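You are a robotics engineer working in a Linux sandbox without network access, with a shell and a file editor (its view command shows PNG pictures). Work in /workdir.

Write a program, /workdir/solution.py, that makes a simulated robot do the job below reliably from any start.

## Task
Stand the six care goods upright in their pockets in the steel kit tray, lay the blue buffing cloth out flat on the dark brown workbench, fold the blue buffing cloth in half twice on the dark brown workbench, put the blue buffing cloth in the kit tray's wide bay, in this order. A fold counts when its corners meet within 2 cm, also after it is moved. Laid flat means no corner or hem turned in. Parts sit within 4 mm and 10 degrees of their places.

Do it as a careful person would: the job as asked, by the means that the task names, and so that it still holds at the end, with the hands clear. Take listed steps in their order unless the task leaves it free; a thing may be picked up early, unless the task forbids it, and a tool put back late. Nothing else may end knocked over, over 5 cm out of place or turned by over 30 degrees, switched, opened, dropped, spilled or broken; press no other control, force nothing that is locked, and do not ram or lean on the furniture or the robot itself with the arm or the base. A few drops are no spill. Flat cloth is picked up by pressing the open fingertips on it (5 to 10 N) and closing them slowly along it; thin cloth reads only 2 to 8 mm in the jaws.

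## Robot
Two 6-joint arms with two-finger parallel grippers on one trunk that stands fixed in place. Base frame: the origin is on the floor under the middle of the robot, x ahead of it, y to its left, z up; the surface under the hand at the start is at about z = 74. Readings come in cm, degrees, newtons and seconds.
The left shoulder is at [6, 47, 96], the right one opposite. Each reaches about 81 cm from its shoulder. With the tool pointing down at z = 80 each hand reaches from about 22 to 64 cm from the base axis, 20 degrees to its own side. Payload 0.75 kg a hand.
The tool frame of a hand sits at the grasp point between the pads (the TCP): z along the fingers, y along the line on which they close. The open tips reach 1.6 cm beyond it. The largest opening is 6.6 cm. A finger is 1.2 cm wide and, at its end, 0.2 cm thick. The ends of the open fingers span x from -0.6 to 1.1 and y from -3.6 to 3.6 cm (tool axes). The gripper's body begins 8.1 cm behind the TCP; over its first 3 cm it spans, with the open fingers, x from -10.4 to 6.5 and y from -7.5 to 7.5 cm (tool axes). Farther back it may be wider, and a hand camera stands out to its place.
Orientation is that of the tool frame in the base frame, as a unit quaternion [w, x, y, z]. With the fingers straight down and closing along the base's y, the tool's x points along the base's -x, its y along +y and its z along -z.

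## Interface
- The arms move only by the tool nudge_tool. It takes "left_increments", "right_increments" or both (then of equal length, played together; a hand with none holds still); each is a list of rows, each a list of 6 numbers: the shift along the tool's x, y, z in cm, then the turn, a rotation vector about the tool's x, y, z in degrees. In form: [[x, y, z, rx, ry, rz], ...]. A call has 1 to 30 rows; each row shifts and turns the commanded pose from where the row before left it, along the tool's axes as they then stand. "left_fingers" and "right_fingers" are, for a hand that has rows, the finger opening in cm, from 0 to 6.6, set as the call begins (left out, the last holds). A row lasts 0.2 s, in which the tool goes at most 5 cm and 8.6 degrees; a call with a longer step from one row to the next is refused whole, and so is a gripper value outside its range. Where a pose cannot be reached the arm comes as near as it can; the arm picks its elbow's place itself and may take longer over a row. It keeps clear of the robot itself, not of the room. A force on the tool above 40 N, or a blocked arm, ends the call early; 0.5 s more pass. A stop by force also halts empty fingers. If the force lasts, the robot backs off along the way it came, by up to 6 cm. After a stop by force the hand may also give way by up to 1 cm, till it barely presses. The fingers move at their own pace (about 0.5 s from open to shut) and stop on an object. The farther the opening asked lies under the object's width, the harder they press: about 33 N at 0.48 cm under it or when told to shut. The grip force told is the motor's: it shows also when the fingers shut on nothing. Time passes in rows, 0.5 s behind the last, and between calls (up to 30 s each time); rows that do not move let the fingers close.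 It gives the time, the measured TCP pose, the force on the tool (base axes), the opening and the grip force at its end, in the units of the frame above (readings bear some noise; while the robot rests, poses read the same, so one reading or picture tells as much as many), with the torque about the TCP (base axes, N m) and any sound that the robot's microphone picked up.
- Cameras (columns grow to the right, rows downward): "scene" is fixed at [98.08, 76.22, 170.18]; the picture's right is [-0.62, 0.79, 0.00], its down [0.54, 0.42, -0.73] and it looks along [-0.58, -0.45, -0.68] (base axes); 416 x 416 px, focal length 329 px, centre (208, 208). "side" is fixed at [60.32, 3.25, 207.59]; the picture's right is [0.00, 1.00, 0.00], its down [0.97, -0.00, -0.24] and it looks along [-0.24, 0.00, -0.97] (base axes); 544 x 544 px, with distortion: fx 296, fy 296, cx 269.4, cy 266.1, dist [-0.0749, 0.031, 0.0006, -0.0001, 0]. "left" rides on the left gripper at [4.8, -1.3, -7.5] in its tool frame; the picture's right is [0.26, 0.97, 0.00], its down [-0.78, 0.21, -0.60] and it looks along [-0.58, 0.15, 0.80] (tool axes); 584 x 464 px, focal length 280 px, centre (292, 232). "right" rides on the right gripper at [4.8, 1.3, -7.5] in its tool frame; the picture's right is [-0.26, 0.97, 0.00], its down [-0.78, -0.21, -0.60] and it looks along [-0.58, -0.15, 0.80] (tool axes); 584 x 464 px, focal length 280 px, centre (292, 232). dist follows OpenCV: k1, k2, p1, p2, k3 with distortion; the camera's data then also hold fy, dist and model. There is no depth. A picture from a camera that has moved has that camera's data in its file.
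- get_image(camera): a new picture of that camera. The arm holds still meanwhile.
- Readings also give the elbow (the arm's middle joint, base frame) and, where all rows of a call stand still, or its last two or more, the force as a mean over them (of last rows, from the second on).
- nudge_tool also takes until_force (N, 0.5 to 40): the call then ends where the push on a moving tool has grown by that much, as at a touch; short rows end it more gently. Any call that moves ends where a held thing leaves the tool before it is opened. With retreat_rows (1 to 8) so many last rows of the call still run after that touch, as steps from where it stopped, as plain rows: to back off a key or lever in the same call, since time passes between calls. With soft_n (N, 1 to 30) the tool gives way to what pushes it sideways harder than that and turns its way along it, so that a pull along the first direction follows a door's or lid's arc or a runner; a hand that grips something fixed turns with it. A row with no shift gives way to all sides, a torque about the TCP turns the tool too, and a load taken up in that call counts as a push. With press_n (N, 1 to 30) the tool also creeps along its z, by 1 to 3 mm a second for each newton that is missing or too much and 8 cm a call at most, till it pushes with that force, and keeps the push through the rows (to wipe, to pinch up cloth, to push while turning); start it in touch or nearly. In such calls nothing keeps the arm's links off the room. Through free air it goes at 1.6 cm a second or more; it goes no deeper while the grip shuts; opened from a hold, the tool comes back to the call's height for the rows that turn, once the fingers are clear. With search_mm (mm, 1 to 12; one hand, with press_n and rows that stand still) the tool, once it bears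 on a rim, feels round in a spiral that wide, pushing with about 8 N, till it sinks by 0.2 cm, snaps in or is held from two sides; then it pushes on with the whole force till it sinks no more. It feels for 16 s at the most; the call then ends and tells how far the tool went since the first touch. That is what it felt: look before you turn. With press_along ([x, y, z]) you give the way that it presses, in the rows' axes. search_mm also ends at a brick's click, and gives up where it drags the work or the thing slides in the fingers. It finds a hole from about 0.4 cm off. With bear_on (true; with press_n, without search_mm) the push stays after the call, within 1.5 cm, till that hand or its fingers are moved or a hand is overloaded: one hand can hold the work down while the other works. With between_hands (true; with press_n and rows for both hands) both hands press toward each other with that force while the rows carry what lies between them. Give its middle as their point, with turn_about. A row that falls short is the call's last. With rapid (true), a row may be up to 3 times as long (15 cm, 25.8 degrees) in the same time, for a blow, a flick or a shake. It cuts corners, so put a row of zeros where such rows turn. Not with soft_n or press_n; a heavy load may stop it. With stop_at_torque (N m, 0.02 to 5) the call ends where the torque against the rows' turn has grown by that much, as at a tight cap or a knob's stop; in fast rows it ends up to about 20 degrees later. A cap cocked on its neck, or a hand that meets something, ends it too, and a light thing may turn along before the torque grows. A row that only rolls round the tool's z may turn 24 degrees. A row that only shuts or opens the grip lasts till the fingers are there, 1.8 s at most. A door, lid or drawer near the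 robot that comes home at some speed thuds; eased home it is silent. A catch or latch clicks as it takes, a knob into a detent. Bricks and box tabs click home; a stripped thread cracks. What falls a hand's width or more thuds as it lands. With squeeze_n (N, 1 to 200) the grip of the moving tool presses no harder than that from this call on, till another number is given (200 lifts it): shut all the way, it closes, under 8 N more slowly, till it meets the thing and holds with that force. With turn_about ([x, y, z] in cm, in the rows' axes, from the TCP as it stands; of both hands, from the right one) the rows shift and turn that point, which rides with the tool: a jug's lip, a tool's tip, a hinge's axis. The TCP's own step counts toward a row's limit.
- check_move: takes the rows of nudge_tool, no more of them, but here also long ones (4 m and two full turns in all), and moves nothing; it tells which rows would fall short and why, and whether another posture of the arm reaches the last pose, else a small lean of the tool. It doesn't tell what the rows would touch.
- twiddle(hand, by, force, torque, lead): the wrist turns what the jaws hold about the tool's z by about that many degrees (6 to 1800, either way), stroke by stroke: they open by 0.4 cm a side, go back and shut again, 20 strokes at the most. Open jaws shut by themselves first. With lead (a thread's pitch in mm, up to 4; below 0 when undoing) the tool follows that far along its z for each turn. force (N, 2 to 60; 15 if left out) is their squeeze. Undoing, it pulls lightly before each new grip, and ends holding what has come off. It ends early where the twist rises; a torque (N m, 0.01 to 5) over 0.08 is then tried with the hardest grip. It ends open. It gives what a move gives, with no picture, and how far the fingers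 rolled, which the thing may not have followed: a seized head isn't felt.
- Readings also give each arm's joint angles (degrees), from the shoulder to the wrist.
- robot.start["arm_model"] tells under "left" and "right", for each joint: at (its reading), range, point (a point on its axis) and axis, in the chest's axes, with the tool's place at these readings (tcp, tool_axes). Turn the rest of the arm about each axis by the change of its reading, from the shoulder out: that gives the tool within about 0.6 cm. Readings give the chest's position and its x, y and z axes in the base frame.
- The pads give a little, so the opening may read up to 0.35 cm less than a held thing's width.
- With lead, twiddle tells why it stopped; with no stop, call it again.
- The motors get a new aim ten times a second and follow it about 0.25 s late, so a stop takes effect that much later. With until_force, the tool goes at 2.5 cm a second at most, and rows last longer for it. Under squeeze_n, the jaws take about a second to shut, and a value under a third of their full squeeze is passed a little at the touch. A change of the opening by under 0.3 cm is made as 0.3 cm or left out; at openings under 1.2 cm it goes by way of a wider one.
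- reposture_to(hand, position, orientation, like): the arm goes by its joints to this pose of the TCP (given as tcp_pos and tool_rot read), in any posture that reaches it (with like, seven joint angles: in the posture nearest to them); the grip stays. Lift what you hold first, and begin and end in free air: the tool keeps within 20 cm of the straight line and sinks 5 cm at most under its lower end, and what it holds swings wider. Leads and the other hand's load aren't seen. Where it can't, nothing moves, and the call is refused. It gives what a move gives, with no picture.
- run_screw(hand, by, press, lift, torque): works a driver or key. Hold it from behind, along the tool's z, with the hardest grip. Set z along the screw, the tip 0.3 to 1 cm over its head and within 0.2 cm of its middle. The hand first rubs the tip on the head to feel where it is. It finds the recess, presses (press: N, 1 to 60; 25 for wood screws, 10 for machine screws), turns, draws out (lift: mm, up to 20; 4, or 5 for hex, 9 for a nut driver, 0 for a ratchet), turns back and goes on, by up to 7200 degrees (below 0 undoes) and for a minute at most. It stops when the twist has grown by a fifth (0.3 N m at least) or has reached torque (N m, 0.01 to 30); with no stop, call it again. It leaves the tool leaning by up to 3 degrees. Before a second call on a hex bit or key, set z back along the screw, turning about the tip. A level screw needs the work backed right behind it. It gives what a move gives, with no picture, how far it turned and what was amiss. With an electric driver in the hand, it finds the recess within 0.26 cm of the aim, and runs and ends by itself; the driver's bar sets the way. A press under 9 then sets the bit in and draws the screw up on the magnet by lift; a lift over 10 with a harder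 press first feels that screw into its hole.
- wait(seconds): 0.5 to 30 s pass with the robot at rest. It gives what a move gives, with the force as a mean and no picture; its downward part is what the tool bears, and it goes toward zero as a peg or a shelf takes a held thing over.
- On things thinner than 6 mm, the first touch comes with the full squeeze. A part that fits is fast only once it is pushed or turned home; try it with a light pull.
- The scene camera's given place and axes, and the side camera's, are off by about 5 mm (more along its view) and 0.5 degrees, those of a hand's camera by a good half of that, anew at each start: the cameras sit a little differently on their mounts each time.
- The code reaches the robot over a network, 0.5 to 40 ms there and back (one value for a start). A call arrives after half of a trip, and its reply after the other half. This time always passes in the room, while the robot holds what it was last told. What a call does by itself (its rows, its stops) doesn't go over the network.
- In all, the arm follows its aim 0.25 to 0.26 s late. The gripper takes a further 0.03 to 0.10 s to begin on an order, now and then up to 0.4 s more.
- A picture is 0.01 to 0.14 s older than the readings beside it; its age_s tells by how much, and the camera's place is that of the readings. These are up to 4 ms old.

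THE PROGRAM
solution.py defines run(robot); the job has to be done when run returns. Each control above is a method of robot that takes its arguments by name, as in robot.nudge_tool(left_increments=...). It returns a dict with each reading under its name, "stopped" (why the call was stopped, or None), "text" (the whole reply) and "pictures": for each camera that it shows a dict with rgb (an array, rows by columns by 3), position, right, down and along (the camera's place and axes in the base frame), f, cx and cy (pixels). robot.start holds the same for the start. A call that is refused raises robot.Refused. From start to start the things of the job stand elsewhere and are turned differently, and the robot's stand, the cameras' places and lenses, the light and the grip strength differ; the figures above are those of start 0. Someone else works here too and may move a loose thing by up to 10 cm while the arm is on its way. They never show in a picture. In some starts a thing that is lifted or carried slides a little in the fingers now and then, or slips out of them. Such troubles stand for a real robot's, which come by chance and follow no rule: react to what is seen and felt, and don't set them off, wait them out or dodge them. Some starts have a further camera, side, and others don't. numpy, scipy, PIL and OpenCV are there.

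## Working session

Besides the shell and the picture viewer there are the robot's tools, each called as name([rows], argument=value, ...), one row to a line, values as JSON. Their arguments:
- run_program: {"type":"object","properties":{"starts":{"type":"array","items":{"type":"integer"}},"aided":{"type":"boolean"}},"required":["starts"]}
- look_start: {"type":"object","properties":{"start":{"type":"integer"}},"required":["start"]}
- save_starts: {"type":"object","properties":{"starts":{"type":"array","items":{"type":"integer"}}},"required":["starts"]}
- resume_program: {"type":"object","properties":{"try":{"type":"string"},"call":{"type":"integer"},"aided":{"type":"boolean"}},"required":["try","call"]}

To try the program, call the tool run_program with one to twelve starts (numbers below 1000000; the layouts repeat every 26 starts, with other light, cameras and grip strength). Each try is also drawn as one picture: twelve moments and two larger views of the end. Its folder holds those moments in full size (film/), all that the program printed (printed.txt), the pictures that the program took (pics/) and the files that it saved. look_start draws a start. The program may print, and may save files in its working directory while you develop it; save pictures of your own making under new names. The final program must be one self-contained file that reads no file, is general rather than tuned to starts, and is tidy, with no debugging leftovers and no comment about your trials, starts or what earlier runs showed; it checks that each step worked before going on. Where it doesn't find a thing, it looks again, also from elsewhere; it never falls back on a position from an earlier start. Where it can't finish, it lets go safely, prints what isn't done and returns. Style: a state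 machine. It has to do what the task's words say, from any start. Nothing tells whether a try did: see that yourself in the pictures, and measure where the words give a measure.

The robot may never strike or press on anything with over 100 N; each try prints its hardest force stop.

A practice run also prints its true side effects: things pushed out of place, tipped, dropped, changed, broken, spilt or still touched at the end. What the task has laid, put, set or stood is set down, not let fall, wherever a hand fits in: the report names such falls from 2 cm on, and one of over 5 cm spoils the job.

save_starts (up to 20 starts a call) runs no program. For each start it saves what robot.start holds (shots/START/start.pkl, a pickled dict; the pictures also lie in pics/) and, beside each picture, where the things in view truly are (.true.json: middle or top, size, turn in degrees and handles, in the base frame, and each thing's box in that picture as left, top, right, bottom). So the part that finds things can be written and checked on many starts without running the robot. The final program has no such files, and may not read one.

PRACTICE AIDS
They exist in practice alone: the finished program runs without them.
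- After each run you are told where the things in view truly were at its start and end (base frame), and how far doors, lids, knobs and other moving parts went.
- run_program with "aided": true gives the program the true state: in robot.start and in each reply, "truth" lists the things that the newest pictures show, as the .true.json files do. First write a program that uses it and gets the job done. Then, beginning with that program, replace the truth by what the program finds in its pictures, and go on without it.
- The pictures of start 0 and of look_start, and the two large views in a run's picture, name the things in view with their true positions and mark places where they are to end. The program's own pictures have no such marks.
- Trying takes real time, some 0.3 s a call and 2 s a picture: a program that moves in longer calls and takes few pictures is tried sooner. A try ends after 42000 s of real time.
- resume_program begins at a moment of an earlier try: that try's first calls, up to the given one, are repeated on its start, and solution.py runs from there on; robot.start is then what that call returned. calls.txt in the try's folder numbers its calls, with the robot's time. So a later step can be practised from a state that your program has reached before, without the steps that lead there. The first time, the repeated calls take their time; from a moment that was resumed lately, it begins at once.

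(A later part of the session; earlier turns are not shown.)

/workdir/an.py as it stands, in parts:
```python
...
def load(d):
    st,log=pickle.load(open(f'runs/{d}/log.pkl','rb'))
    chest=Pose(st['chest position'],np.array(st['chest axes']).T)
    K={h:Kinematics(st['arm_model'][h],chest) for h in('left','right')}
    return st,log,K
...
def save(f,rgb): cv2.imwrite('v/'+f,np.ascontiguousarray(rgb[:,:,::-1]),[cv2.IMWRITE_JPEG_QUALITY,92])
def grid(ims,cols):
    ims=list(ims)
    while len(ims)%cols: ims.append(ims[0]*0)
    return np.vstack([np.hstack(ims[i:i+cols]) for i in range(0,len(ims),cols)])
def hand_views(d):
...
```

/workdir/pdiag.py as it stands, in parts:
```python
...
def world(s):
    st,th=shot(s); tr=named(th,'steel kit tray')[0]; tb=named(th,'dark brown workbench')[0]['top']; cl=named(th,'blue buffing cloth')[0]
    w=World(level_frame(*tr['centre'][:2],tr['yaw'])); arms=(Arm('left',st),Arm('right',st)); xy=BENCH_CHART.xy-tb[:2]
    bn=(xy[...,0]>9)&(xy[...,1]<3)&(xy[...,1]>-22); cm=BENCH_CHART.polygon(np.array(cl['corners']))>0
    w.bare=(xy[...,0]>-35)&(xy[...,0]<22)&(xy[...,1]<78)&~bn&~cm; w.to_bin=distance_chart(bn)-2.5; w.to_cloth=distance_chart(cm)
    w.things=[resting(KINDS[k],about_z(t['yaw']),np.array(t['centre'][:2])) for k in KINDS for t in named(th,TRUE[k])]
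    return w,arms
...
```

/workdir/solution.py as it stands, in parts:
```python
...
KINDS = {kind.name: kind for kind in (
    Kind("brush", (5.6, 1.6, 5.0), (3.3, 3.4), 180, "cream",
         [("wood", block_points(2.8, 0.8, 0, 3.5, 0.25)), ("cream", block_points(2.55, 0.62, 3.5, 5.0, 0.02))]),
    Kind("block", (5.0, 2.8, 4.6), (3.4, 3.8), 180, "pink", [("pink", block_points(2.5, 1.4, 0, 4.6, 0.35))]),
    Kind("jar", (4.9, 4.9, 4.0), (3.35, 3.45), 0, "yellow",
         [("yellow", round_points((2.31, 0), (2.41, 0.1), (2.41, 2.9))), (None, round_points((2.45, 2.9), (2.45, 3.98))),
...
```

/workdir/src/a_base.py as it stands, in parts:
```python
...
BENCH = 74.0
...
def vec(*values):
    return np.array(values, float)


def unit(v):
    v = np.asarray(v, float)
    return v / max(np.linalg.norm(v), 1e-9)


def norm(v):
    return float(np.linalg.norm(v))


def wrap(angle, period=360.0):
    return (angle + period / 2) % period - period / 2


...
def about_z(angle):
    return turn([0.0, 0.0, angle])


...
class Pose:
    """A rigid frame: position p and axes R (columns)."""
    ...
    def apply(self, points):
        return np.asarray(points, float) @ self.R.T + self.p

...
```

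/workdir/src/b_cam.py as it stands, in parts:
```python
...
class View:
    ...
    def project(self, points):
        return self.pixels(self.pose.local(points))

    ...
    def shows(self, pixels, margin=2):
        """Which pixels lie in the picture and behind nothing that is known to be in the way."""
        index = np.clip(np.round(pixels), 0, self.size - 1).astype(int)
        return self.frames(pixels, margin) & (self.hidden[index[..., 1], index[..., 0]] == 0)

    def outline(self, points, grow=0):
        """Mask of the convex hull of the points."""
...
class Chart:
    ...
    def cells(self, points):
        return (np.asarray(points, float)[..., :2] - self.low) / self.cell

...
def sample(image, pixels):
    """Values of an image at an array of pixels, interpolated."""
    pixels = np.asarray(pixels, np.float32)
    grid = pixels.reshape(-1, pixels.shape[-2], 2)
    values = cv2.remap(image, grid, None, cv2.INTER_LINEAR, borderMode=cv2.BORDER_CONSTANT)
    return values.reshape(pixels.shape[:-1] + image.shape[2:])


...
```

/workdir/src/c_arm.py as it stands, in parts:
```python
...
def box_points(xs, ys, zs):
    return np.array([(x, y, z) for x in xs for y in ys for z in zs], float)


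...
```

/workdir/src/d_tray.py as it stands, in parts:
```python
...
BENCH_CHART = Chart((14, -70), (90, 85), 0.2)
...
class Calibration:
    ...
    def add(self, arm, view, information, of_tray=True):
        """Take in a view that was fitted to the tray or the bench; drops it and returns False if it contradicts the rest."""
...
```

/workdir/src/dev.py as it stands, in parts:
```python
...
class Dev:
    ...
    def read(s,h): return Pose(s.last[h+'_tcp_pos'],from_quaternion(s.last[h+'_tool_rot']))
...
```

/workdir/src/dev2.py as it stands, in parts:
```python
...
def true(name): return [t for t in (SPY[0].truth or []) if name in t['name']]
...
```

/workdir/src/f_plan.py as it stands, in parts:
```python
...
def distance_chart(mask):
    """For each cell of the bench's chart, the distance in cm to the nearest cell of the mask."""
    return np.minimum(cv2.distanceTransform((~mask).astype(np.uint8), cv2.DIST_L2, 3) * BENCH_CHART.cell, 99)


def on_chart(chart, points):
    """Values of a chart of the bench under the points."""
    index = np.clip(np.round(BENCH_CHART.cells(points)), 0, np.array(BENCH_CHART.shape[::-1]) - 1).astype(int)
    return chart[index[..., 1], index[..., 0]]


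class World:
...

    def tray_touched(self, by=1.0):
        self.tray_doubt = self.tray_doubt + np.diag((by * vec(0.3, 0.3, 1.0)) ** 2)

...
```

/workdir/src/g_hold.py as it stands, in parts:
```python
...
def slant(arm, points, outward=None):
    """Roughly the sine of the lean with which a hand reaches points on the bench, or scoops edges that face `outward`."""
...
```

```bash
cd /workdir && cat src/d_tray.py; ls runs/107_start1 runs/107_start1/pics | head -60; du -sh runs; df -h . | tail -1
```

```text
# ---------------------------------------------------------------- the tray

FLOOR, FOAM, RIM = 74.4, 76.4, 76.8
TRAY_HALF = vec(13.4, 12.3)
STRIP, STRIP_EDGE = -9.637, -6.126
# kind of thing, middle in the tray's frame, half sizes (one for a round pocket)
POCKETS = (("brush", vec(STRIP, 9.755), (2.92, 0.92)), ("block", vec(STRIP, 5.53), (2.62, 1.52)),
           ("jar", vec(STRIP, -4.117), (2.52,)), ("bar", vec(STRIP - 1.91, 1.21), (1.22, 1.22)),
           ("bar", vec(STRIP + 1.91, 1.21), (1.22, 1.22)), ("bottle", vec(STRIP, -9.545), (1.72,)))


def level_frame(x, y, yaw):
    return Pose([x, y, 0.0], about_z(yaw))


def tray_edges():
    """Edge points in the tray's frame, the directions in which each drops off, and which belong to the rim."""
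    rows = []

    def straight(middle, drop, half, z, step, rim=False):
        rows.extend((np.append(middle + t * drop[::-1], z), np.append(drop, 0), rim)
                    for t in np.linspace(-half, half, int(2 * half / step) + 1))

    for _, middle, half in POCKETS:
        if len(half) == 1:
            for angle in np.linspace(0, 360, int(18 * half[0]), endpoint=False):
                rows.append((np.append(middle, FOAM) + half[0] * direction(angle), -direction(angle), False))
        else:
            for out in (vec(1, 0), vec(-1, 0), vec(0, 1), vec(0, -1)):
                straight(middle + out * half, -out, 0.8 * np.abs(out[::-1]) @ half, FOAM, 0.3)
    straight(vec(STRIP_EDGE, 0), vec(1, 0), 11.0, FOAM, 0.4)
    for out in (vec(1, 0), vec(-1, 0), vec(0, 1), vec(0, -1)):
        straight(out * TRAY_HALF, out, np.abs(out[::-1]) @ TRAY_HALF - 1.4, RIM, 0.7, True)
    return [np.array(column) for column in zip(*rows)]


EDGE_POINTS, EDGE_DROPS, EDGE_IS_RIM = tray_edges()


def edge_field(view, points):
    """Edge directions (cosine and sine of the doubled angle) of the picture resampled at a raster of points."""
    pixels = view.project(points)
    shown = cv2.erode(view.shows(pixels).astype(np.uint8), np.ones((5, 5), np.uint8))
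    shade = sample(view.shade, pixels)
    gx, gy = cv2.Sobel(shade, -1, 1, 0) / 8, cv2.Sobel(shade, -1, 0, 1) / 8
    size = np.hypot(gx, gy) + 1e-6
    weight = np.minimum(size / 0.07, 1) * shown / size ** 2
    return [cv2.GaussianBlur(weight * part, (0, 0), 1.3) for part in (gx * gx - gy * gy, 2 * gx * gy)]


def match_edges(field, cells, normals):
    """Best score and shift (in cells) of an outline over an edge field."""
    low = np.floor(cells.min(0))
    index = np.round(cells - low).astype(int)
    score = 0
    for plane, values in zip(field, (normals[:, 0] ** 2 - normals[:, 1] ** 2, 2 * normals[:, 0] * normals[:, 1])):
        pattern = np.zeros(index.max(0)[::-1] + 1, np.float32)
        np.add.at(pattern, (index[:, 1], index[:, 0]), values)
        score = score + cv2.matchTemplate(plane, pattern, cv2.TM_CCORR)
    _, best, _, place = cv2.minMaxLoc(score)
    return best / len(cells), place - low


def search_tray(view, low=(8, -45), high=(85, 90), cell=0.3):
    """The tray's likeliest frame within a region, and its score."""
    chart = Chart(low, high, cell)
    field = edge_field(view, chart.points(FOAM + 0.2))
    best = (0.0, None)
    for yaw in np.arange(0, 360, 3):
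        spin = about_z(yaw)[:2, :2]
        score, shift = match_edges(field, EDGE_POINTS[:, :2] @ spin.T / cell, EDGE_DROPS[:, :2] @ spin.T)
        if score > best[0]:
            best = (score, level_frame(*chart.places(shift), yaw))
    return best


def align_view(view, tray):
    """Turn and shift a roughly known camera so that the tray's edges fall near their image."""
    middle = tray.apply([STRIP / 2, 0, FOAM])
    distance = norm(middle - view.pose.p)
    along = (middle - view.pose.p) / distance
    right = unit(np.cross(view.pose.R[:, 1], along))
    facing = Pose(view.pose.p, np.column_stack([right, np.cross(along, right), along]))
    flatten = lambda points: facing.local(points)[:, :2] / facing.local(points)[:, 2:] * distance
    points = tray.apply(EDGE_POINTS)
    flat = flatten(points)
    tangents = flatten(points + 0.05 * np.cross(EDGE_DROPS, UP) @ tray.R.T) - flat
    normals = tangents[:, ::-1] * vec(1, -1) / np.linalg.norm(tangents, axis=1)[:, None]
    margin = 4 + 0.2 * distance
    chart = Chart(flat.min(0) - margin, flat.max(0) + margin, distance / 200, facing)
    field = edge_field(view, chart.points(distance))
    best = (-1.0,)
    for roll in np.arange(-9, 9.1, 1.5):
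        for scale in (0.92, 0.96, 1.0, 1.04, 1.08):
            spin = about_z(roll)[:2, :2]
            cells = chart.cells(scale * flat @ spin.T)
            score, shift = match_edges(field, cells, normals @ spin.T)
            if score > best[0]:
                best = (score, chart.places(cells + shift))
    seen = view.project(facing.apply(np.column_stack([best[1], np.full(len(flat), distance)])))
    shown, start = view.shows(seen), view.pose
    misses = lambda x: (view.pixels(start.moved(x).local(points)) - seen)[shown].ravel() / 20
    view.pose = start.moved(robust_fit(misses, np.zeros(6), spread(2, 2, 2, 5, 5, 5), 6)[0])


def visible_edges(view, tray):
    """The tray's edge points that make clean edges in a view: points, pixels, normals, and where the far side is darker."""
    points, drops = tray.apply(EDGE_POINTS), EDGE_DROPS @ tray.R.T
    pixels, normals = view.normals(points, np.cross(drops, UP), drops)
    wall = ((view.project(points - 2 * UP) - pixels) * normals).sum(1)
    clean = np.where(EDGE_IS_RIM, wall < -2, (wall < 0.5) | (wall > 4)) & view.shows(pixels, 8)
    return points[clean], pixels[clean], normals[clean], (EDGE_IS_RIM | (wall > 0.5))[clean]


def fit_view(view, tray, sureness=spread(3, 3, 3, 8, 8, 8), reaches=(8, 6, 4, 3, 3)):
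    """Move the view's camera until the tray's edges fit. Returns the share that fits and the pose's information."""
    start, fault = view.pose, np.zeros(6)
    for reach in reaches:
        points, pixels, normals, darker = visible_edges(view, tray)
        if len(points) < 10:
            return 0.0, None
        steps, values = profiles(view.shade, pixels, normals, reach + 1)
        rise = values[:, 2:] - values[:, :-2]
        light = np.exp(values)
        offsets, found = peaks(steps[1:-1], np.where(darker[:, None], -rise, np.abs(rise)), 0.045, 0.12,
                               np.abs(light[:, 2:] - light[:, :-2]))
        edges = pixels + offsets[:, None] * normals

        def misses(x):
            return ((view.pixels(start.moved(x).local(points)) - edges) * normals).sum(1)[found] / (reach / 5)

        fault, miss, information = robust_fit(misses, fault, sureness)
        view.pose = start.moved(fault)
    return float((np.abs(miss) < 1.3).sum() / len(points)), information


def edge_information(view, tray):
    """The information that the tray's edges would give about the camera's pose in this view."""
    points, pixels, normals, _ = visible_edges(view, tray)
    if len(points) < 0.6 * len(EDGE_POINTS):
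        return None
    misses = lambda x: ((view.pixels(view.pose.moved(x).local(points)) - pixels) * normals).sum(1) / 0.6
    return robust_fit(misses, np.zeros(6), np.eye(6), 1)[2]


# ---------------------------------------------------------------- the bench

BENCH_CHART = Chart((14, -70), (90, 85), 0.2)


def bench_grain(view):
    """The bench's mottle on the chart as a view shows it, and where the bench is bare."""
    points = BENCH_CHART.points(BENCH)
    pixels = view.project(points)
    steep = view.pose.p[2] - BENCH > 0.55 * np.linalg.norm(points - view.pose.p, axis=2)
    plain = cv2.GaussianBlur(sample(view.likeness("bench"), pixels), (0, 0), 1.5) > 0.6
    bare = cv2.erode((plain & steep & view.shows(pixels)).astype(np.float32), np.ones((5, 5)))
    shade = sample(view.shade, pixels)
    fine, coarse = (cv2.GaussianBlur(shade * bare, (0, 0), width) / (cv2.GaussianBlur(bare, (0, 0), width) + 1e-4)
                    for width in (1.5, 6))
    return np.clip(fine - coarse, -0.08, 0.08) * bare, bare


def fit_to_bench(view, grain):
    """Move the view's camera until the bench's mottle matches the known one. Returns the matches and their information."""
    start, fault, half = view.pose, np.zeros(6), 18
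    for reach, noises in ((30, (30, 10, 4)), (8, (3, 1.5)), (4, (1.0,))):
        own, bare = bench_grain(view)
        cells, shifts = [], []
        for row in range(half + reach, BENCH_CHART.shape[0] - half - reach, half):
            for column in range(half + reach, BENCH_CHART.shape[1] - half - reach, half):
                around = lambda image, size: image[row - size:row + size + 1, column - size:column + size + 1]
                if around(bare, half).mean() < 0.8 or (around(grain, half) != 0).mean() < 0.7:
                    continue
                scores = cv2.matchTemplate(around(grain, half + reach), around(own, half), cv2.TM_CCOEFF_NORMED)
                _, best, _, (x, y) = cv2.minMaxLoc(scores[1:-1, 1:-1])
                if best > 0.55:
                    lines = np.array([scores[y + 1, x:x + 3], scores[y:y + 3, x + 1]])
                    finer = (lines[:, 2] - lines[:, 0]) / (2 * np.maximum(2 * best - lines[:, 0] - lines[:, 2], 1e-4))
                    cells.append((column, row))
                    shifts.append(vec(x, y) + 1 - reach + np.clip(finer, -1, 1))
        if len(cells) < 10:
            return 0, None
        on_bench = lambda cells: np.column_stack([BENCH_CHART.places(cells), np.full(len(cells), BENCH)])
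        pixels, points = view.project(on_bench(cells)), on_bench(np.add(cells, shifts))
        for noise in noises:
            misses = lambda x: (view.pixels(start.moved(x).local(points)) - pixels).ravel() / noise
            fault, miss, information = robust_fit(misses, fault, spread(2, 2, 2, 5, 5, 5))
        view.pose = start.moved(fault)
    return int((np.hypot(*miss.reshape(-1, 2).T) < 1.5).sum()), information


# ---------------------------------------------------------------- calibration

class Calibration:
    """Both arms' errors and the tray's place, fitted to all sightings. Place 0 is the bench's, which stays put."""

    def __init__(self, arms, tray):
        self.arms = arms
        self.sightings = []
        self.places = [np.zeros(3)]
        self.doubt = None
        self.relocate(tray)

    @property
    def tray(self):
        return level_frame(*self.places[-1])

    def relocate(self, tray):
        """The tray stands somewhere new; earlier sightings keep their own place."""
        self.places.append(vec(*tray.p[:2], heading(tray.R[:, 0])))
        self.solve()

    def equation(self, arm, q, place):
        """Predicted camera pose, slope of a sighting's miss in all unknowns, and the scatter from joint play."""
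        camera, own = arm.camera_at(q)
        size = len(arm.errors)
        slope = np.zeros((6, 2 * size + 3 * len(self.places)))
        first = size * self.arms.index(arm)
        slope[:, first:first + size] = -own
        first = 2 * size + 3 * place
        slope[:2, first:first + 2] = np.eye(2)
        slope[:, first + 2] = np.append(np.radians(np.cross(UP, camera.p - np.append(self.places[place][:2], 0))), UP)
        play = own[:, :6] * Arm.JOINT_PLAY
        return camera, slope, play @ play.T + 0.03 ** 2 * np.eye(6)

    def solve(self):
        """Refit everything; returns the worst sighting's squared miss."""
        sureness = spread(*Arm.ERROR_SPREAD, *Arm.ERROR_SPREAD, *[1e-3] * 3, *[5.0] * (3 * len(self.places) - 3))
        worst = 0.0
        for _ in range(4):
            information, worst = sureness.copy(), 0.0
            pull = sureness @ np.concatenate([arm.errors for arm in self.arms] + [np.zeros(3 * len(self.places))])
            for arm, q, place, seen, scatter in self.sightings:
                camera, slope, play = self.equation(arm, q, place)
                miss = camera.twist_to(level_frame(*self.places[place]) @ seen)
                weight = np.linalg.inv(scatter + play)
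                information += slope.T @ weight @ slope
                pull += slope.T @ weight @ miss
                worst = max(worst, miss @ weight @ miss)
            self.doubt = np.linalg.inv(information)
            step = -self.doubt @ pull
            for unknown in [arm.errors for arm in self.arms] + self.places:
                unknown += step[:len(unknown)]
                step = step[len(unknown):]
        return worst

    def add(self, arm, view, information, of_tray=True):
        """Take in a view that was fitted to the tray or the bench; drops it and returns False if it contradicts the rest."""
        place = len(self.places) - 1 if of_tray else 0
        self.sightings.append((arm, view.q, place, level_frame(*self.places[place]).inverse() @ view.pose,
                               np.linalg.inv(information + 1e-3 * np.eye(6))))
        if self.solve() < 40:
            return True
        self.sightings.pop()
        self.solve()
        return False

    def gain(self, arm, q, information):
        """How much a sighting from joint readings q would tell."""
        _, slope, play = self.equation(arm, q, len(self.places) - 1)
        scatter = play + np.linalg.inv(information + 1e-3 * np.eye(6))
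        return np.linalg.slogdet(scatter + slope @ self.doubt @ slope.T)[1] - np.linalg.slogdet(scatter)[1]

    def viewpoints(self, arm, blank, count=90):
        """Safe joint readings from which the hand's camera sees the tray, each with what it would tell."""
        random = np.random.default_rng(len(self.sightings))
        tray, view, found = self.tray, copy.copy(blank), []
        middle = tray.apply([STRIP / 2, 0, FOAM])
        for _ in range(4000):
            place = vec(random.uniform(25, 60), random.uniform(-25, 75), random.uniform(95, 114))
            along = unit(middle - place)
            right = unit(np.cross(random.normal(size=3), along))
            R = np.column_stack([right, np.cross(along, right), along]) @ turn(random.uniform((-20, 0, 0), (20, 25, 0)))
            tool = Pose(place - R @ arm.mount.p, R)
            if not 22 < norm(middle - place) < 80 or R[2, 2] > -0.25 or tool.apply(GRIPPER)[:, 2].min() < 90:
                continue
            q = arm.joints_for(tool, arm.model.at * vec(1, 1, 1, 0, 1, 0))
            if q is None or abs(q[3]) > 70 or abs(q[5]) > 130 or q[4] < 20 or tool.p[0] < 24:
                continue
            view.pose = arm.camera_at(q)[0]
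            information = edge_information(view, tray)
            if information is not None:
                found.append((q, information))
                if len(found) == count:
                    break
        return found
runs/107_start1:
calls.txt
ck_379.pkl
film
film.png
log.pkl
out.txt
pics
printed.txt
solution.py

runs/107_start1/pics:
391_side.json
391_side.png
392_side.json
392_side.png
397_side.json
397_side.png
400_right.json
400_right.png
401_side.json
401_side.png
405_right.json
405_right.png
406_side.json
406_side.png
408_side.json
408_side.png
411_side.json
411_side.png
413_right.json
413_right.png
414_side.json
414_side.png
416_side.json
416_side.png
417_right.json
417_right.png
420_side.json
420_side.png
421_side.json
421_side.png
423_right.json
423_right.png
2.6G	runs
/dev/vda        252G  4.4G   77G   6% /
```

```bash
cd /workdir
for r in 101 103 105 106 107 108; do echo == $r; grep -E "VARIANT|ALONG (shut|dragged|free)" runs/${r}_start1/out.txt | sed 's/^\[[0-9]* [0-9]*s\] //' | cut -c1-150; done; for r in 112 113 114 115 116 117; do echo == $r; grep -E "VARIANT|ALONG (arch|shut|free)" runs/${r}_start1/out.txt | sed 's/^\[[0-9]* [0-9]*s\] //' | cut -c1-150; done; python3 - <<'EOF'
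import json,glob
for s in (0,1,2,3,9,17,24):
    fs=glob.glob('/workdir/shots/%d/**/*scene*.true.json'%s,recursive=True)
    if not fs: continue
    d=json.load(open(fs[0])); d=d if isinstance(d,list) else d.get('things',d)
    for t in d:
        if 'blue' in t['name'] or (s==0 and 'yellow' in t['name'] and 'cloth' in t['name']): print(s,{k:v for k,v in t.items() if k not in ('box',)})
EOF
```

```text
== 101
VARIANT inset=7.5,end=-20
ALONG shut 0.27 [-0.6 -0.4 38.9 38.9] across [6.5 7.8 8.1 7.5] z [1.  0.1 0.8 0.1] top 76.5
ALONG dragged [-3.5 -3.8 34.5 34.6] across [5.5 6.2 5.9 5.2] z [6.5 5.1 0.8 0.1] top 83.7
ALONG free [-0.5 -3.4 -0.3 -0.2] across [5.6 6.  7.8 7.2] z [3.  3.3 0.5 0.1] top 77.7
== 103
VARIANT inset=7.0,end=-30,lead=-25
ALONG shut 0.22 [-0.4 -0.4 38.9 39. ] across [5.9 7.  7.6 7. ] z [1.3 0.6 0.8 0.1] top 76.5
ALONG dragged [-3.6 -3.5 34.7 34.8] across [3.7 3.9 7.1 6.5] z [5.6 4.6 0.8 0.1] top 83.5
ALONG free [-0.1  0.3 -0.4 -0.2] across [6.4 7.2 7.3 6.7] z [0.9 0.9 0.1 0.1] top 76.0
== 105
VARIANT inset=7.0,end=-30,lead=-25
ALONG shut 0.25 [-0.3 -0.3 38.9 39. ] across [5.6 7.  7.6 7. ] z [1.5 0.4 0.8 0.1] top 76.6
ALONG dragged [-3.3 -3.4 34.7 34.8] across [3.3 3.4 6.7 6.1] z [5.6 4.1 0.8 0.1] top 83.6
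ALONG free [-0.1  0.6 -0.3 -0.1] across [5.7 6.9 7.4 6.8] z [0.8 1.4 0.1 0.1] top 76.4
== 106
VARIANT inset=7.0,end=-30,lead=-45
ALONG shut 0.27 [-0.2 -0.4 38.9 39. ] across [5.6 7.  7.6 7. ] z [1.5 0.5 0.8 0.1] top 76.6
ALONG dragged [-3.3 -3.4 34.8 34.8] across [3.3 3.4 6.7 6.1] z [5.5 4.1 0.8 0.1] top 83.6
ALONG free [-0.3  0.5 -0.3 -0.2] across [5.6 6.7 7.3 6.7] z [1.  1.7 0.1 0.1] top 77.6
== 107
VARIANT inset=7.0,end=-35,lead=-35,low=1.3
ALONG shut 0.27 [-0.3 -0.3 38.9 39. ] across [5.6 7.1 7.6 7. ] z [1.9 1.  0.8 0.1] top 76.5
ALONG dragged [-3.5 -3.8 34.4 34.5] across [3.8 4.1 7.4 6.8] z [6.2 4.8 0.8 0.1] top 83.5
ALONG free [-0.1  0.3 -0.3 -0.3] across [5.9 6.9 7.3 6.7] z [0.9 1.4 0.1 0.1] top 75.9
== 108
VARIANT inset=6.5,end=-30,lead=-35
ALONG shut 0.25 [-0.4 -0.5 38.8 38.9] across [5.9 7.  7.1 6.5] z [1.8 1.1 0.8 0.1] top 76.6
ALONG dragged [-3.  -3.5 34.4 34.4] across [5.4 6.4 6.  5.4] z [7.8 7.  0.8 0.1] top 83.6
ALONG free [ 0.1  0.5 -0.2 -0.2] across [5.6 6.8 6.9 6.3] z [0.7 1.1 0.2 0.1] top 76.1
== 112
VARIANT inset=5,end=0
ALONG arch [-0.  -0.3  0.5  0.6] across [4.  5.1 5.8 5.4] z [0.8 1.  0.2 0.1] top 76.3
ALONG shut 0.38 [0.7 0.6 0.8 0.7] across [5.3 6.4 6.1 4.2] z [3.  2.6 0.9 0.1] top 77.3
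ALONG free [-2.7 -3.  -3.8 -2.4] across [5.6 6.5 5.  4.9] z [1.8 1.7 0.5 0.5] top 77.3
== 113
VARIANT inset=5,slide=2,skew=0.4,end=0
ALONG arch [-0.  -0.4  0.4  0.3] across [3.8 5.  5.6 4.9] z [0.8 1.1 0.2 0.1] top 76.2
ALONG shut 0.39 [1.  1.1 1.2 1.1] across [6.3 7.4 7.3 6.2] z [3.  2.8 0.7 0.2] top 77.2
ALONG free [-2.1 -1.9 -2.2 -2.3] across [4.6 5.3 5.2 4.8] z [2.4 3.  2.3 0.5] top 77.1
== 114
VARIANT inset=5,end=20,sg=-1
ALONG arch [-0.  -0.3  0.4  0.3] across [4.2 5.4 5.8 5.1] z [0.8 1.2 0.2 0.1] top 76.1
ALONG shut 0.36 [0.7 0.7 0.6 0.4] across [5.4 6.3 6.1 4.5] z [3.  3.  0.4 0.1] top 77.2
ALONG free [-2.6 -3.1 -3.  -2.6] across [ 5.7  6.2  0.7 -0.1] z [0.8 0.5 1.2 0.5] top 76.8
== 115
VARIANT inset=3.5
ALONG arch [ 0.5 -0.1  0.7  0.8] across [2.8 3.2 4.8 4.6] z [1.1 0.4 0.2 0.1] top 76.2
ALONG shut 0.32 [0.8 0.6 0.6 0.7] across [4.3 5.3 4.6 5.4] z [3.2 2.5 0.4 0.1] top 77.2
ALONG free [-2.8 -2.4 -2.8  8.9] across [ 4.5  3.4 -1.   1.7] z [2.8 0.6 0.7 0.8] top 77.5
== 116
VARIANT inset=4.5,slide=2.5
ALONG arch [-0.  -0.3  0.3  0.3] across [3.4 4.9 5.3 4.5] z [0.7 1.2 0.1 0.1] top 76.3
ALONG shut 0.31 [1.8 1.9 2.  2.1] across [6.5 7.5 7.7 6.9] z [2.5 2.6 0.9 0.6] top 76.9
ALONG free [-2.3 -2.5 -3.4  6.1] across [ 4.1  5.3  5.1 -8.1] z [1.2 1.5 0.5 0.5] top 77.7
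== 117
VARIANT inset=4.5,slide=2.5,sg=-1,end=10
ALONG arch [ 0.2 -0.2  0.5  0.5] across [3.5 4.8 5.2 4.5] z [0.8 1.3 0.2 0.1] top 76.2
ALONG shut 0.32 [1.8 2.  2.1 2. ] across [6.6 7.6 7.6 7.2] z [2.3 2.3 0.6 0.1] top 76.8
ALONG free [-1.9 -2.  -1.7 10.1] across [  4.5   5.3   5.3 -10. ] z [1.4 2.  1.3 0.5] top 77.5
0 {'name': 'blue buffing cloth', 'centre': [49.4, -6.0, 76.5], 'corners': [[58.8, -6.7, 75.4], [40.5, 1.9, 75.6], [39.3, -1.3, 74.1], [58.5, -14.7, 74.1]], 'top_z': 80.3, 'own_corners': [[50.0, -12.0, 74.1], [58.5, -14.7, 74.1], [51.9, -13.3, 77.6], [42.6, 1.6, 74.1]], 'lies_open': 0.17}
1 {'name': 'blue buffing cloth', 'centre': [47.2, -7.3, 76.7], 'corners': [[57.3, -13.3, 74.1], [54.4, -4.0, 74.5], [38.9, 2.8, 74.4], [39.2, -10.8, 74.1]], 'top_z': 81.9, 'own_corners': [[48.4, -13.6, 74.2], [57.3, -13.3, 74.1], [50.3, -12.5, 79.3], [38.9, 1.7, 74.1]], 'lies_open': 0.17}
2 {'name': 'blue buffing cloth', 'centre': [42.4, -8.3, 76.0], 'corners': [[56.0, -8.5, 74.1], [50.7, -2.3, 75.0], [27.9, -11.2, 74.2], [34.6, -16.4, 75.5]], 'top_z': 80.0, 'own_corners': [[46.5, -11.4, 74.1], [56.0, -8.5, 74.1], [51.6, -9.6, 78.4], [27.9, -11.2, 74.2]], 'lies_open': 0.23}
3 {'name': 'blue buffing cloth', 'centre': [41.3, 8.2, 76.2], 'corners': [[50.6, 8.7, 74.7], [34.8, 19.5, 75.3], [32.6, 4.5, 74.6], [51.8, 2.3, 74.1]], 'top_z': 79.8, 'own_corners': [[43.1, 2.5, 74.2], [51.8, 2.3, 74.1], [44.2, 1.3, 76.5], [34.8, 19.5, 75.3]], 'lies_open': 0.21}
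9 {'name': 'blue buffing cloth', 'centre': [44.3, -0.5, 76.3], 'corners': [[55.5, -4.8, 74.1], [47.7, 6.0, 75.6], [31.4, 3.8, 75.5], [38.6, -6.0, 75.0]], 'top_z': 80.1, 'own_corners': [[46.8, -5.8, 74.1], [55.5, -4.8, 74.1], [48.4, -5.9, 78.7], [31.8, 4.2, 74.1]], 'lies_open': 0.21}
17 {'name': 'blue buffing cloth', 'centre': [41.8, -18.1, 76.7], 'corners': [[51.2, -18.6, 74.7], [30.3, -11.0, 77.0], [28.8, -12.9, 75.9], [52.7, -23.3, 74.1]], 'top_z': 80.8, 'own_corners': [[43.8, -23.8, 74.1], [52.7, -23.3, 74.1], [47.0, -22.8, 79.3], [30.6, -11.2, 74.1]], 'lies_open': 0.19}
24 {'name': 'blue buffing cloth', 'centre': [40.1, -21.0, 76.4], 'corners': [[52.3, -26.6, 74.1], [35.2, -9.3, 74.4], [30.3, -12.4, 74.1], [48.1, -28.0, 74.1]], 'top_z': 81.4, 'own_corners': [[41.5, -27.6, 74.2], [52.3, -26.6, 74.1], [43.6, -25.3, 79.9], [31.8, -11.6, 74.1]], 'lies_open': 0.2}
```

```bash
cd /workdir && cat an.py | head -60; ls runs/014_start17 2>/dev/null | head; ls -d runs/01[2-4]* | tr '\n' ' '; ls runs/014_start1/pics | wc -l; python3 - <<'EOF'
import json,glob
fs=glob.glob('/workdir/shots/0/**/*.true.json',recursive=True)
seen=set()
for f in fs:
    d=json.load(open(f)); d=d if isinstance(d,list) else d.get('things',d)
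    for t in d:
        if t['name'] not in seen: seen.add(t['name']); print({k:v for k,v in t.items() if k in ('name','centre','size','top_z')})
EOF
```

```text
import sys,pickle,json,glob,os
for _f in sorted(glob.glob('/workdir/src/[a-z]_*.py')): exec(compile(open(_f).read(),_f,'exec'))
np.set_printoptions(linewidth=200,suppress=True,precision=2)
def load(d):
    st,log=pickle.load(open(f'runs/{d}/log.pkl','rb'))
    chest=Pose(st['chest position'],np.array(st['chest axes']).T)
    K={h:Kinematics(st['arm_model'][h],chest) for h in('left','right')}
    return st,log,K
def rd(r,h): return Pose(r[h+'_tcp_pos'],from_quaternion(r[h+'_tool_rot']))
def shot(s):
    st=pickle.load(open(f'shots/{s}/start.pkl','rb')); th={}
    for f in sorted(glob.glob(f'shots/{s}/pics/*.true.json')):
        for t in json.load(open(f))['things']: th[(t['name'],tuple(t.get('centre',t.get('top'))))]=t
    return st,list(th.values())
def named(th,n): return [t for t in th if t['name']==n]
def save(f,rgb): cv2.imwrite('v/'+f,np.ascontiguousarray(rgb[:,:,::-1]),[cv2.IMWRITE_JPEG_QUALITY,92])
def grid(ims,cols):
    ims=list(ims)
    while len(ims)%cols: ims.append(ims[0]*0)
    return np.vstack([np.hstack(ims[i:i+cols]) for i in range(0,len(ims),cols)])
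def hand_views(d):
    L=pickle.load(open(f'runs/{d}/log.pkl','rb')); out=[]
    fs=sorted([f[:-4] for f in glob.glob(f'runs/{d}/pics/*.png') if f.endswith(('_left.png','_right.png'))],key=lambda f:int(os.path.basename(f).split('_')[0]))
    fs=fs[-len(L['log']):]
    for e,f in zip(L['log'],fs):
        assert f.endswith(e['side'])
        j=json.load(open(f+'.json')); j['rgb']=cv2.imread(f+'.png')[:,:,::-1]
        v=View(j); v.given=v.pose; v.pose=Pose(*e['pose']); v.q=e['q']; v.e=e; v.bench_tint=e.get('tint',v.bench_tint); v.f=f; v.n=e['n']; v.side=e['side']
        v.tool=v.pose@Pose(*e['mount']).inverse()
        for side in(-1,1): v.hide(v.tool.apply(finger_points(side,e['opening'])),6)
        out.append(v)
    return L,out
TRUE={'bottle':'polish bottle','jar':'wax jar','bar':'buffing bar','block':'scouring block','brush':'hand brush'}
def draw(im,v,t,col=(0,255,255),k=1,off=(0,0)):
    for c,_,px in t.drawn(v): cv2.polylines(im,[np.round(((px+0.5-off)*k-0.5)*16).astype(np.int32)],True,col,1,cv2.LINE_AA,4)
def crop(v,ts,size=260,r=6.0,c=None):
    c=ts[0].middle if c is None else c; p=v.project(c); r=v.focal[0]*r/v.pose.local(c)[2]; k=size/2/r; off=p+0.5-r
    im=cv2.warpAffine(v.rgb,np.array([[k,0,(0.5-off[0])*k-0.5],[0,k,(0.5-off[1])*k-0.5]]),(size,size),flags=cv2.INTER_CUBIC)
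    im=(255*(im/255.)**0.75).astype(np.uint8)
    for t in ts: draw(im,v,t,k=k,off=off)
    return im
runs/012_start0 runs/012_start20 runs/012_start22 runs/012_start7 runs/013_start11 runs/013_start17 runs/013_start24 runs/013_start25 runs/013_start3 runs/013_start5 runs/014_start1 runs/014_start10 runs/014_start12 runs/014_start13 runs/014_start14 runs/014_start2 runs/014_start24 runs/014_start4 runs/014_start5 runs/014_start6 runs/014_start8 runs/014_start9 182
{'name': 'steel kit tray', 'centre': [37.7, 28.3, 75.4], 'size': [26.8, 24.6, 2.8]}
{'name': 'polish bottle', 'centre': [71.0, 24.2, 78.4], 'size': [3.2, 3.2, 8.8]}
{'name': 'wax jar', 'centre': [64.0, 8.4, 76.0], 'size': [4.9, 4.9, 4.0]}
{'name': 'buffing bar', 'centre': [55.3, 13.3, 77.1], 'size': [2.2, 2.2, 6.2]}
{'name': 'scouring block', 'centre': [55.6, 37.2, 76.3], 'size': [5.0, 2.8, 4.6]}
{'name': 'hand brush', 'centre': [70.7, 30.9, 76.5], 'size': [5.6, 1.6, 5.0]}
{'name': 'blue buffing cloth', 'centre': [49.4, -6.0, 76.5], 'top_z': 80.3}
{'name': 'dark brown workbench', 'size': [158.0, 72.0]}
{'name': "kit tray's wide bay", 'size': [19.0, 23.8]}
```

View /workdir/start0/pics/000_side.png

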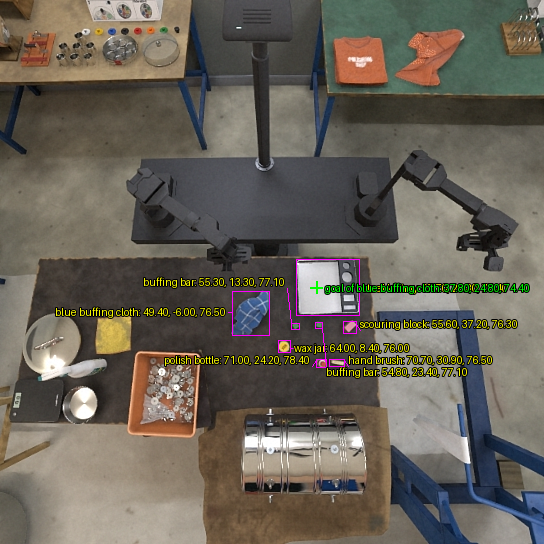

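```bash
cd /workdir && mkdir -p bak/v2 && cp src/*.py bak/v2/ && mv src/g_hold.py exp/g_hold_old.py && mv src/h_job.py src/j_job.py && cat > src/g_sheet.py <<'EOF'


# ---------------------------------------------------------------- seeing the cloth

LENGTH, WIDTH = 38.8, 29.3


def flat(point):
    return vec(point[0], point[1], 0.0)


def on_bench(point):
    return vec(point[0], point[1], BENCH)


def disk(radius):
    size = 2 * int(round(radius / BENCH_CHART.cell)) + 1
    return cv2.getStructuringElement(cv2.MORPH_ELLIPSE, (size, size))


def sharpness(view, points):
    """How well a view shows points on the bench: 0 where it does not, or only at a slant."""
    distance = np.linalg.norm(points - view.pose.p, axis=-1)
    steep = (view.pose.p[2] - points[..., 2]) / distance
    return np.where(view.shows(view.project(points)) & (steep > 0.68), steep ** 3 / distance, 0)


def cloth_chart(view, level=BENCH + 0.2):
    """For each cell of the bench's chart: how blue it looks in a view, how much like the cloth, and how well it shows."""
    tint = view.tint - view.bench_tint.astype(np.float32)
    blueness = tint[..., 1] - tint[..., 0]
    blue_or_white = np.clip(np.minimum((blueness + 0.3 * tint[..., 2] - 0.42) / 0.3, (blueness - 0.12) / 0.1) + 0.5, 0, 1)
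    points = BENCH_CHART.points(level)
    pixels = view.project(points)
    blue = cv2.morphologyEx((sample(view.likeness("blue"), pixels) > 0.5).astype(np.uint8), cv2.MORPH_OPEN, disk(0.2))
    return blue, sample(blue_or_white, pixels) * cv2.dilate(blue, disk(1.4)), sharpness(view, points)


Tip = collections.namedtuple("Tip", "place legs")


class Sheet:
    """The cloth as views of the bench show it, each place taken from the view that shows it best."""

    def __init__(self, world):
        self.bench = world.surface()
        self.likeness, self.sharpness = np.zeros((2, *BENCH_CHART.shape), np.float32)
        self.mask = np.zeros(BENCH_CHART.shape, np.uint8)
        self.area, self.outline, self.depth = 0.0, None, None

    def add(self, view):
        _, likeness, shown = cloth_chart(view)
        better = shown > self.sharpness
        self.likeness[better], self.sharpness[better] = likeness[better], shown[better]
        mask = cv2.morphologyEx((cv2.GaussianBlur(self.likeness, (0, 0), 0.7) > 0.5).astype(np.uint8), cv2.MORPH_OPEN, disk(0.4))
        pieces, count = ndimage.label(mask)
        sizes = ndimage.sum(self.bench, pieces, range(1, count + 1)) * BENCH_CHART.cell ** 2
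        if count and sizes.max() > 8:
            self.mask = ndimage.binary_fill_holes(pieces == 1 + sizes.argmax()).astype(np.uint8)
            contour = cv2.findContours(self.mask, cv2.RETR_EXTERNAL, cv2.CHAIN_APPROX_NONE)[0][0][:, 0]
            self.outline = np.column_stack([BENCH_CHART.places(contour), np.full(len(contour), BENCH)])
            self.area = self.mask.sum() * BENCH_CHART.cell ** 2
            self.depth = distance_chart(self.mask == 0) - distance_chart(self.mask == 1)

    def unseen(self):
        """Where the cloth may go on beyond what the views show."""
        return (cv2.dilate(self.mask, disk(1.0)) > 0) & (self.sharpness == 0)

    def rectangle(self):
        """The least rectangle round the cloth: a frame with x along its long side, toward the left, and its size."""
        (x, y), size, angle = cv2.minAreaRect(self.outline[:, :2].astype(np.float32))
        along = wrap(angle + 90 * (size[1] > size[0]) - 90, 180) + 90
        return Pose(vec(x, y, BENCH), about_z(along)), np.sort(size)[::-1] + BENCH_CHART.cell / 2

    def corner_gaps(self):
        """How far the cloth stays from each corner of its rectangle."""
        frame, size = self.rectangle()
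        corners = frame.apply(box_points((-size[0] / 2, size[0] / 2), (-size[1] / 2, size[1] / 2), (0,)))
        return spatial.distance.cdist(corners, self.outline).min(1)

    def tips(self):
        """The outline's convex corners, each with the directions of its two legs."""
        ring = np.vstack([self.outline, self.outline[:1]])
        run = np.append(0, np.cumsum(np.linalg.norm(np.diff(ring, axis=0), axis=1)))
        steps = np.arange(0, run[-1], 0.2)
        at = lambda shift: np.column_stack([np.interp(steps + shift, run, ring[:, i], period=run[-1]) for i in range(3)])
        bulge = on_chart(self.depth, (at(-2.5) + at(2.5)) / 2) > 0
        bulge = bulge * np.linalg.norm((at(-2.5) + at(2.5)) / 2 - at(0), axis=1)
        found = np.flatnonzero((bulge == ndimage.maximum_filter1d(bulge, 21, mode="wrap")) & (bulge > 0.6))
        places, legs = at(0), [at(5 * side) - at(side) for side in (-1, 1)]
        return [Tip(places[i], [unit(leg[i]) for leg in legs]) for i in found]

    def offset(self, view, point, radius):
        """How far from where it was charted a closer view shows the cloth round a point, or None if it differs."""
        _, likeness, shown = cloth_chart(view)
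        column, row = np.round(BENCH_CHART.cells(point)).astype(int)
        half, reach = int(radius / BENCH_CHART.cell), 14
        around = lambda chart, size: cv2.getRectSubPix(np.float32(chart), (2 * size + 1,) * 2, (float(column), float(row)))
        weight = around(shown > 0, half) * disk(half * BENCH_CHART.cell)
        misfit = cv2.matchTemplate(around(self.likeness, half + reach), around(likeness, half), cv2.TM_SQDIFF, mask=weight)
        shifts = np.stack(np.meshgrid(*[np.arange(-reach, reach + 1)] * 2), -1) * BENCH_CHART.cell
        misfit = misfit * BENCH_CHART.cell ** 2 + 0.3 * np.linalg.norm(shifts, axis=2)
        share = np.exp((misfit.min() - misfit) / 0.3)
        shift = (shifts * share[..., None]).sum((0, 1)) / share.sum()
        cloth = (around(likeness, half) * weight).sum() * BENCH_CHART.cell ** 2
        P('  offset', -shift, 'misfit %.1f cloth %.0f' % (misfit.min(), cloth))
        return flat(-shift) if misfit.min() < 2 + radius and norm(shift) < 2.4 and cloth > 6 else None
EOF
python3 - <<'EOF'
import re
p='/workdir/src/f_plan.py'; s=open(p).read()
s=s.replace('''    def tray_touched(self, by=1.0):''','''    def surface(self):
        """Where the bench is, going by its bare parts."""
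        seen = cv2.morphologyEx(self.bare.astype(np.uint8), cv2.MORPH_OPEN, np.ones((15, 15), np.uint8))
        return cv2.fillConvexPoly(np.zeros_like(seen), cv2.convexHull(cv2.findNonZero(seen)), 1) > 0

    def tray_touched(self, by=1.0):''')
open(p,'w').write(s)
EOF
cat > tsheet.py <<'EOF'
exec(open('an.py').read())
def P(*a): pass
class Loader(pickle.Unpickler):
    def persistent_load(s,p): return globals()[p[1]] if p[0]=='cls' else None if p[0]=='robot' else KINDS[p[1]]
def job_of(f):
    with open(f,'rb') as fh: pickle.load(fh); return Loader(fh).load()
def mosaic(sheet,views,c,r=32,k=5):
    im=np.zeros(BENCH_CHART.shape+(3,),np.uint8); best=np.zeros(BENCH_CHART.shape); pts=BENCH_CHART.points(BENCH+0.2)
    for v in views:
        s=sharpness(v,pts); b=s>best; im[b]=sample(v.rgb,v.project(pts))[b]; best[b]=s[b]
    im=(255*(im/255.)**0.7).astype(np.uint8)
    if sheet.outline is not None:
        cv2.polylines(im,[np.round(BENCH_CHART.cells(sheet.outline)).astype(np.int32)],True,(255,255,0),1)
        for t in sheet.tips(): cv2.circle(im,tuple(np.round(BENCH_CHART.cells(t.place)).astype(int).tolist()),4,(255,0,0),1)
    return cv2.getRectSubPix(im,(2*r*5,2*r*5),tuple(map(float,BENCH_CHART.cells(c)))).transpose(1,0,2)[::-1,::-1]
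if __name__=='__main__':
    ims=[]
    for n in (1,2,4,5,6,8,9,10,12,13,14,24):
        d='014_start%d'%n; L,vs=hand_views(d); job=job_of(glob.glob('runs/%s/ck_*.pkl'%d)[0])
        vs=[v for v in vs[7:20] if v.pose.p[2]>104]; s=Sheet(job.world)
        for v in vs: s.add(v)
        print(n,len(vs),round(s.area),s.unseen().sum(),len(s.tips()),s.rectangle()[1]); ims.append(mosaic(s,vs,s.outline.mean(0),22))
    save('a.jpg',cv2.resize(grid(ims,4),None,fx=1.3,fy=1.3))
EOF
time python3 tsheet.py
```

```text
1 8 206 0 8 [27.28 13.62]
2 9 270 0 9 [26.6  14.73]
4 9 219 0 7 [25.38 12.93]
5 9 215 125 8 [24.35 14.36]
6 9 199 0 11 [21.64 13.14]
8 9 247 0 9 [28.52 13.88]
9 9 244 0 8 [22.09 15.36]
10 9 228 0 10 [26.91 12.9 ]
12 9 223 0 8 [26.01 13.59]
13 9 228 0 10 [24.28 13.96]
14 9 221 0 8 [26.24 13.56]
24 9 220 0 9 [26.57 13.65]
real	0m57.469s
user	0m52.630s
sys	0m3.177s
```

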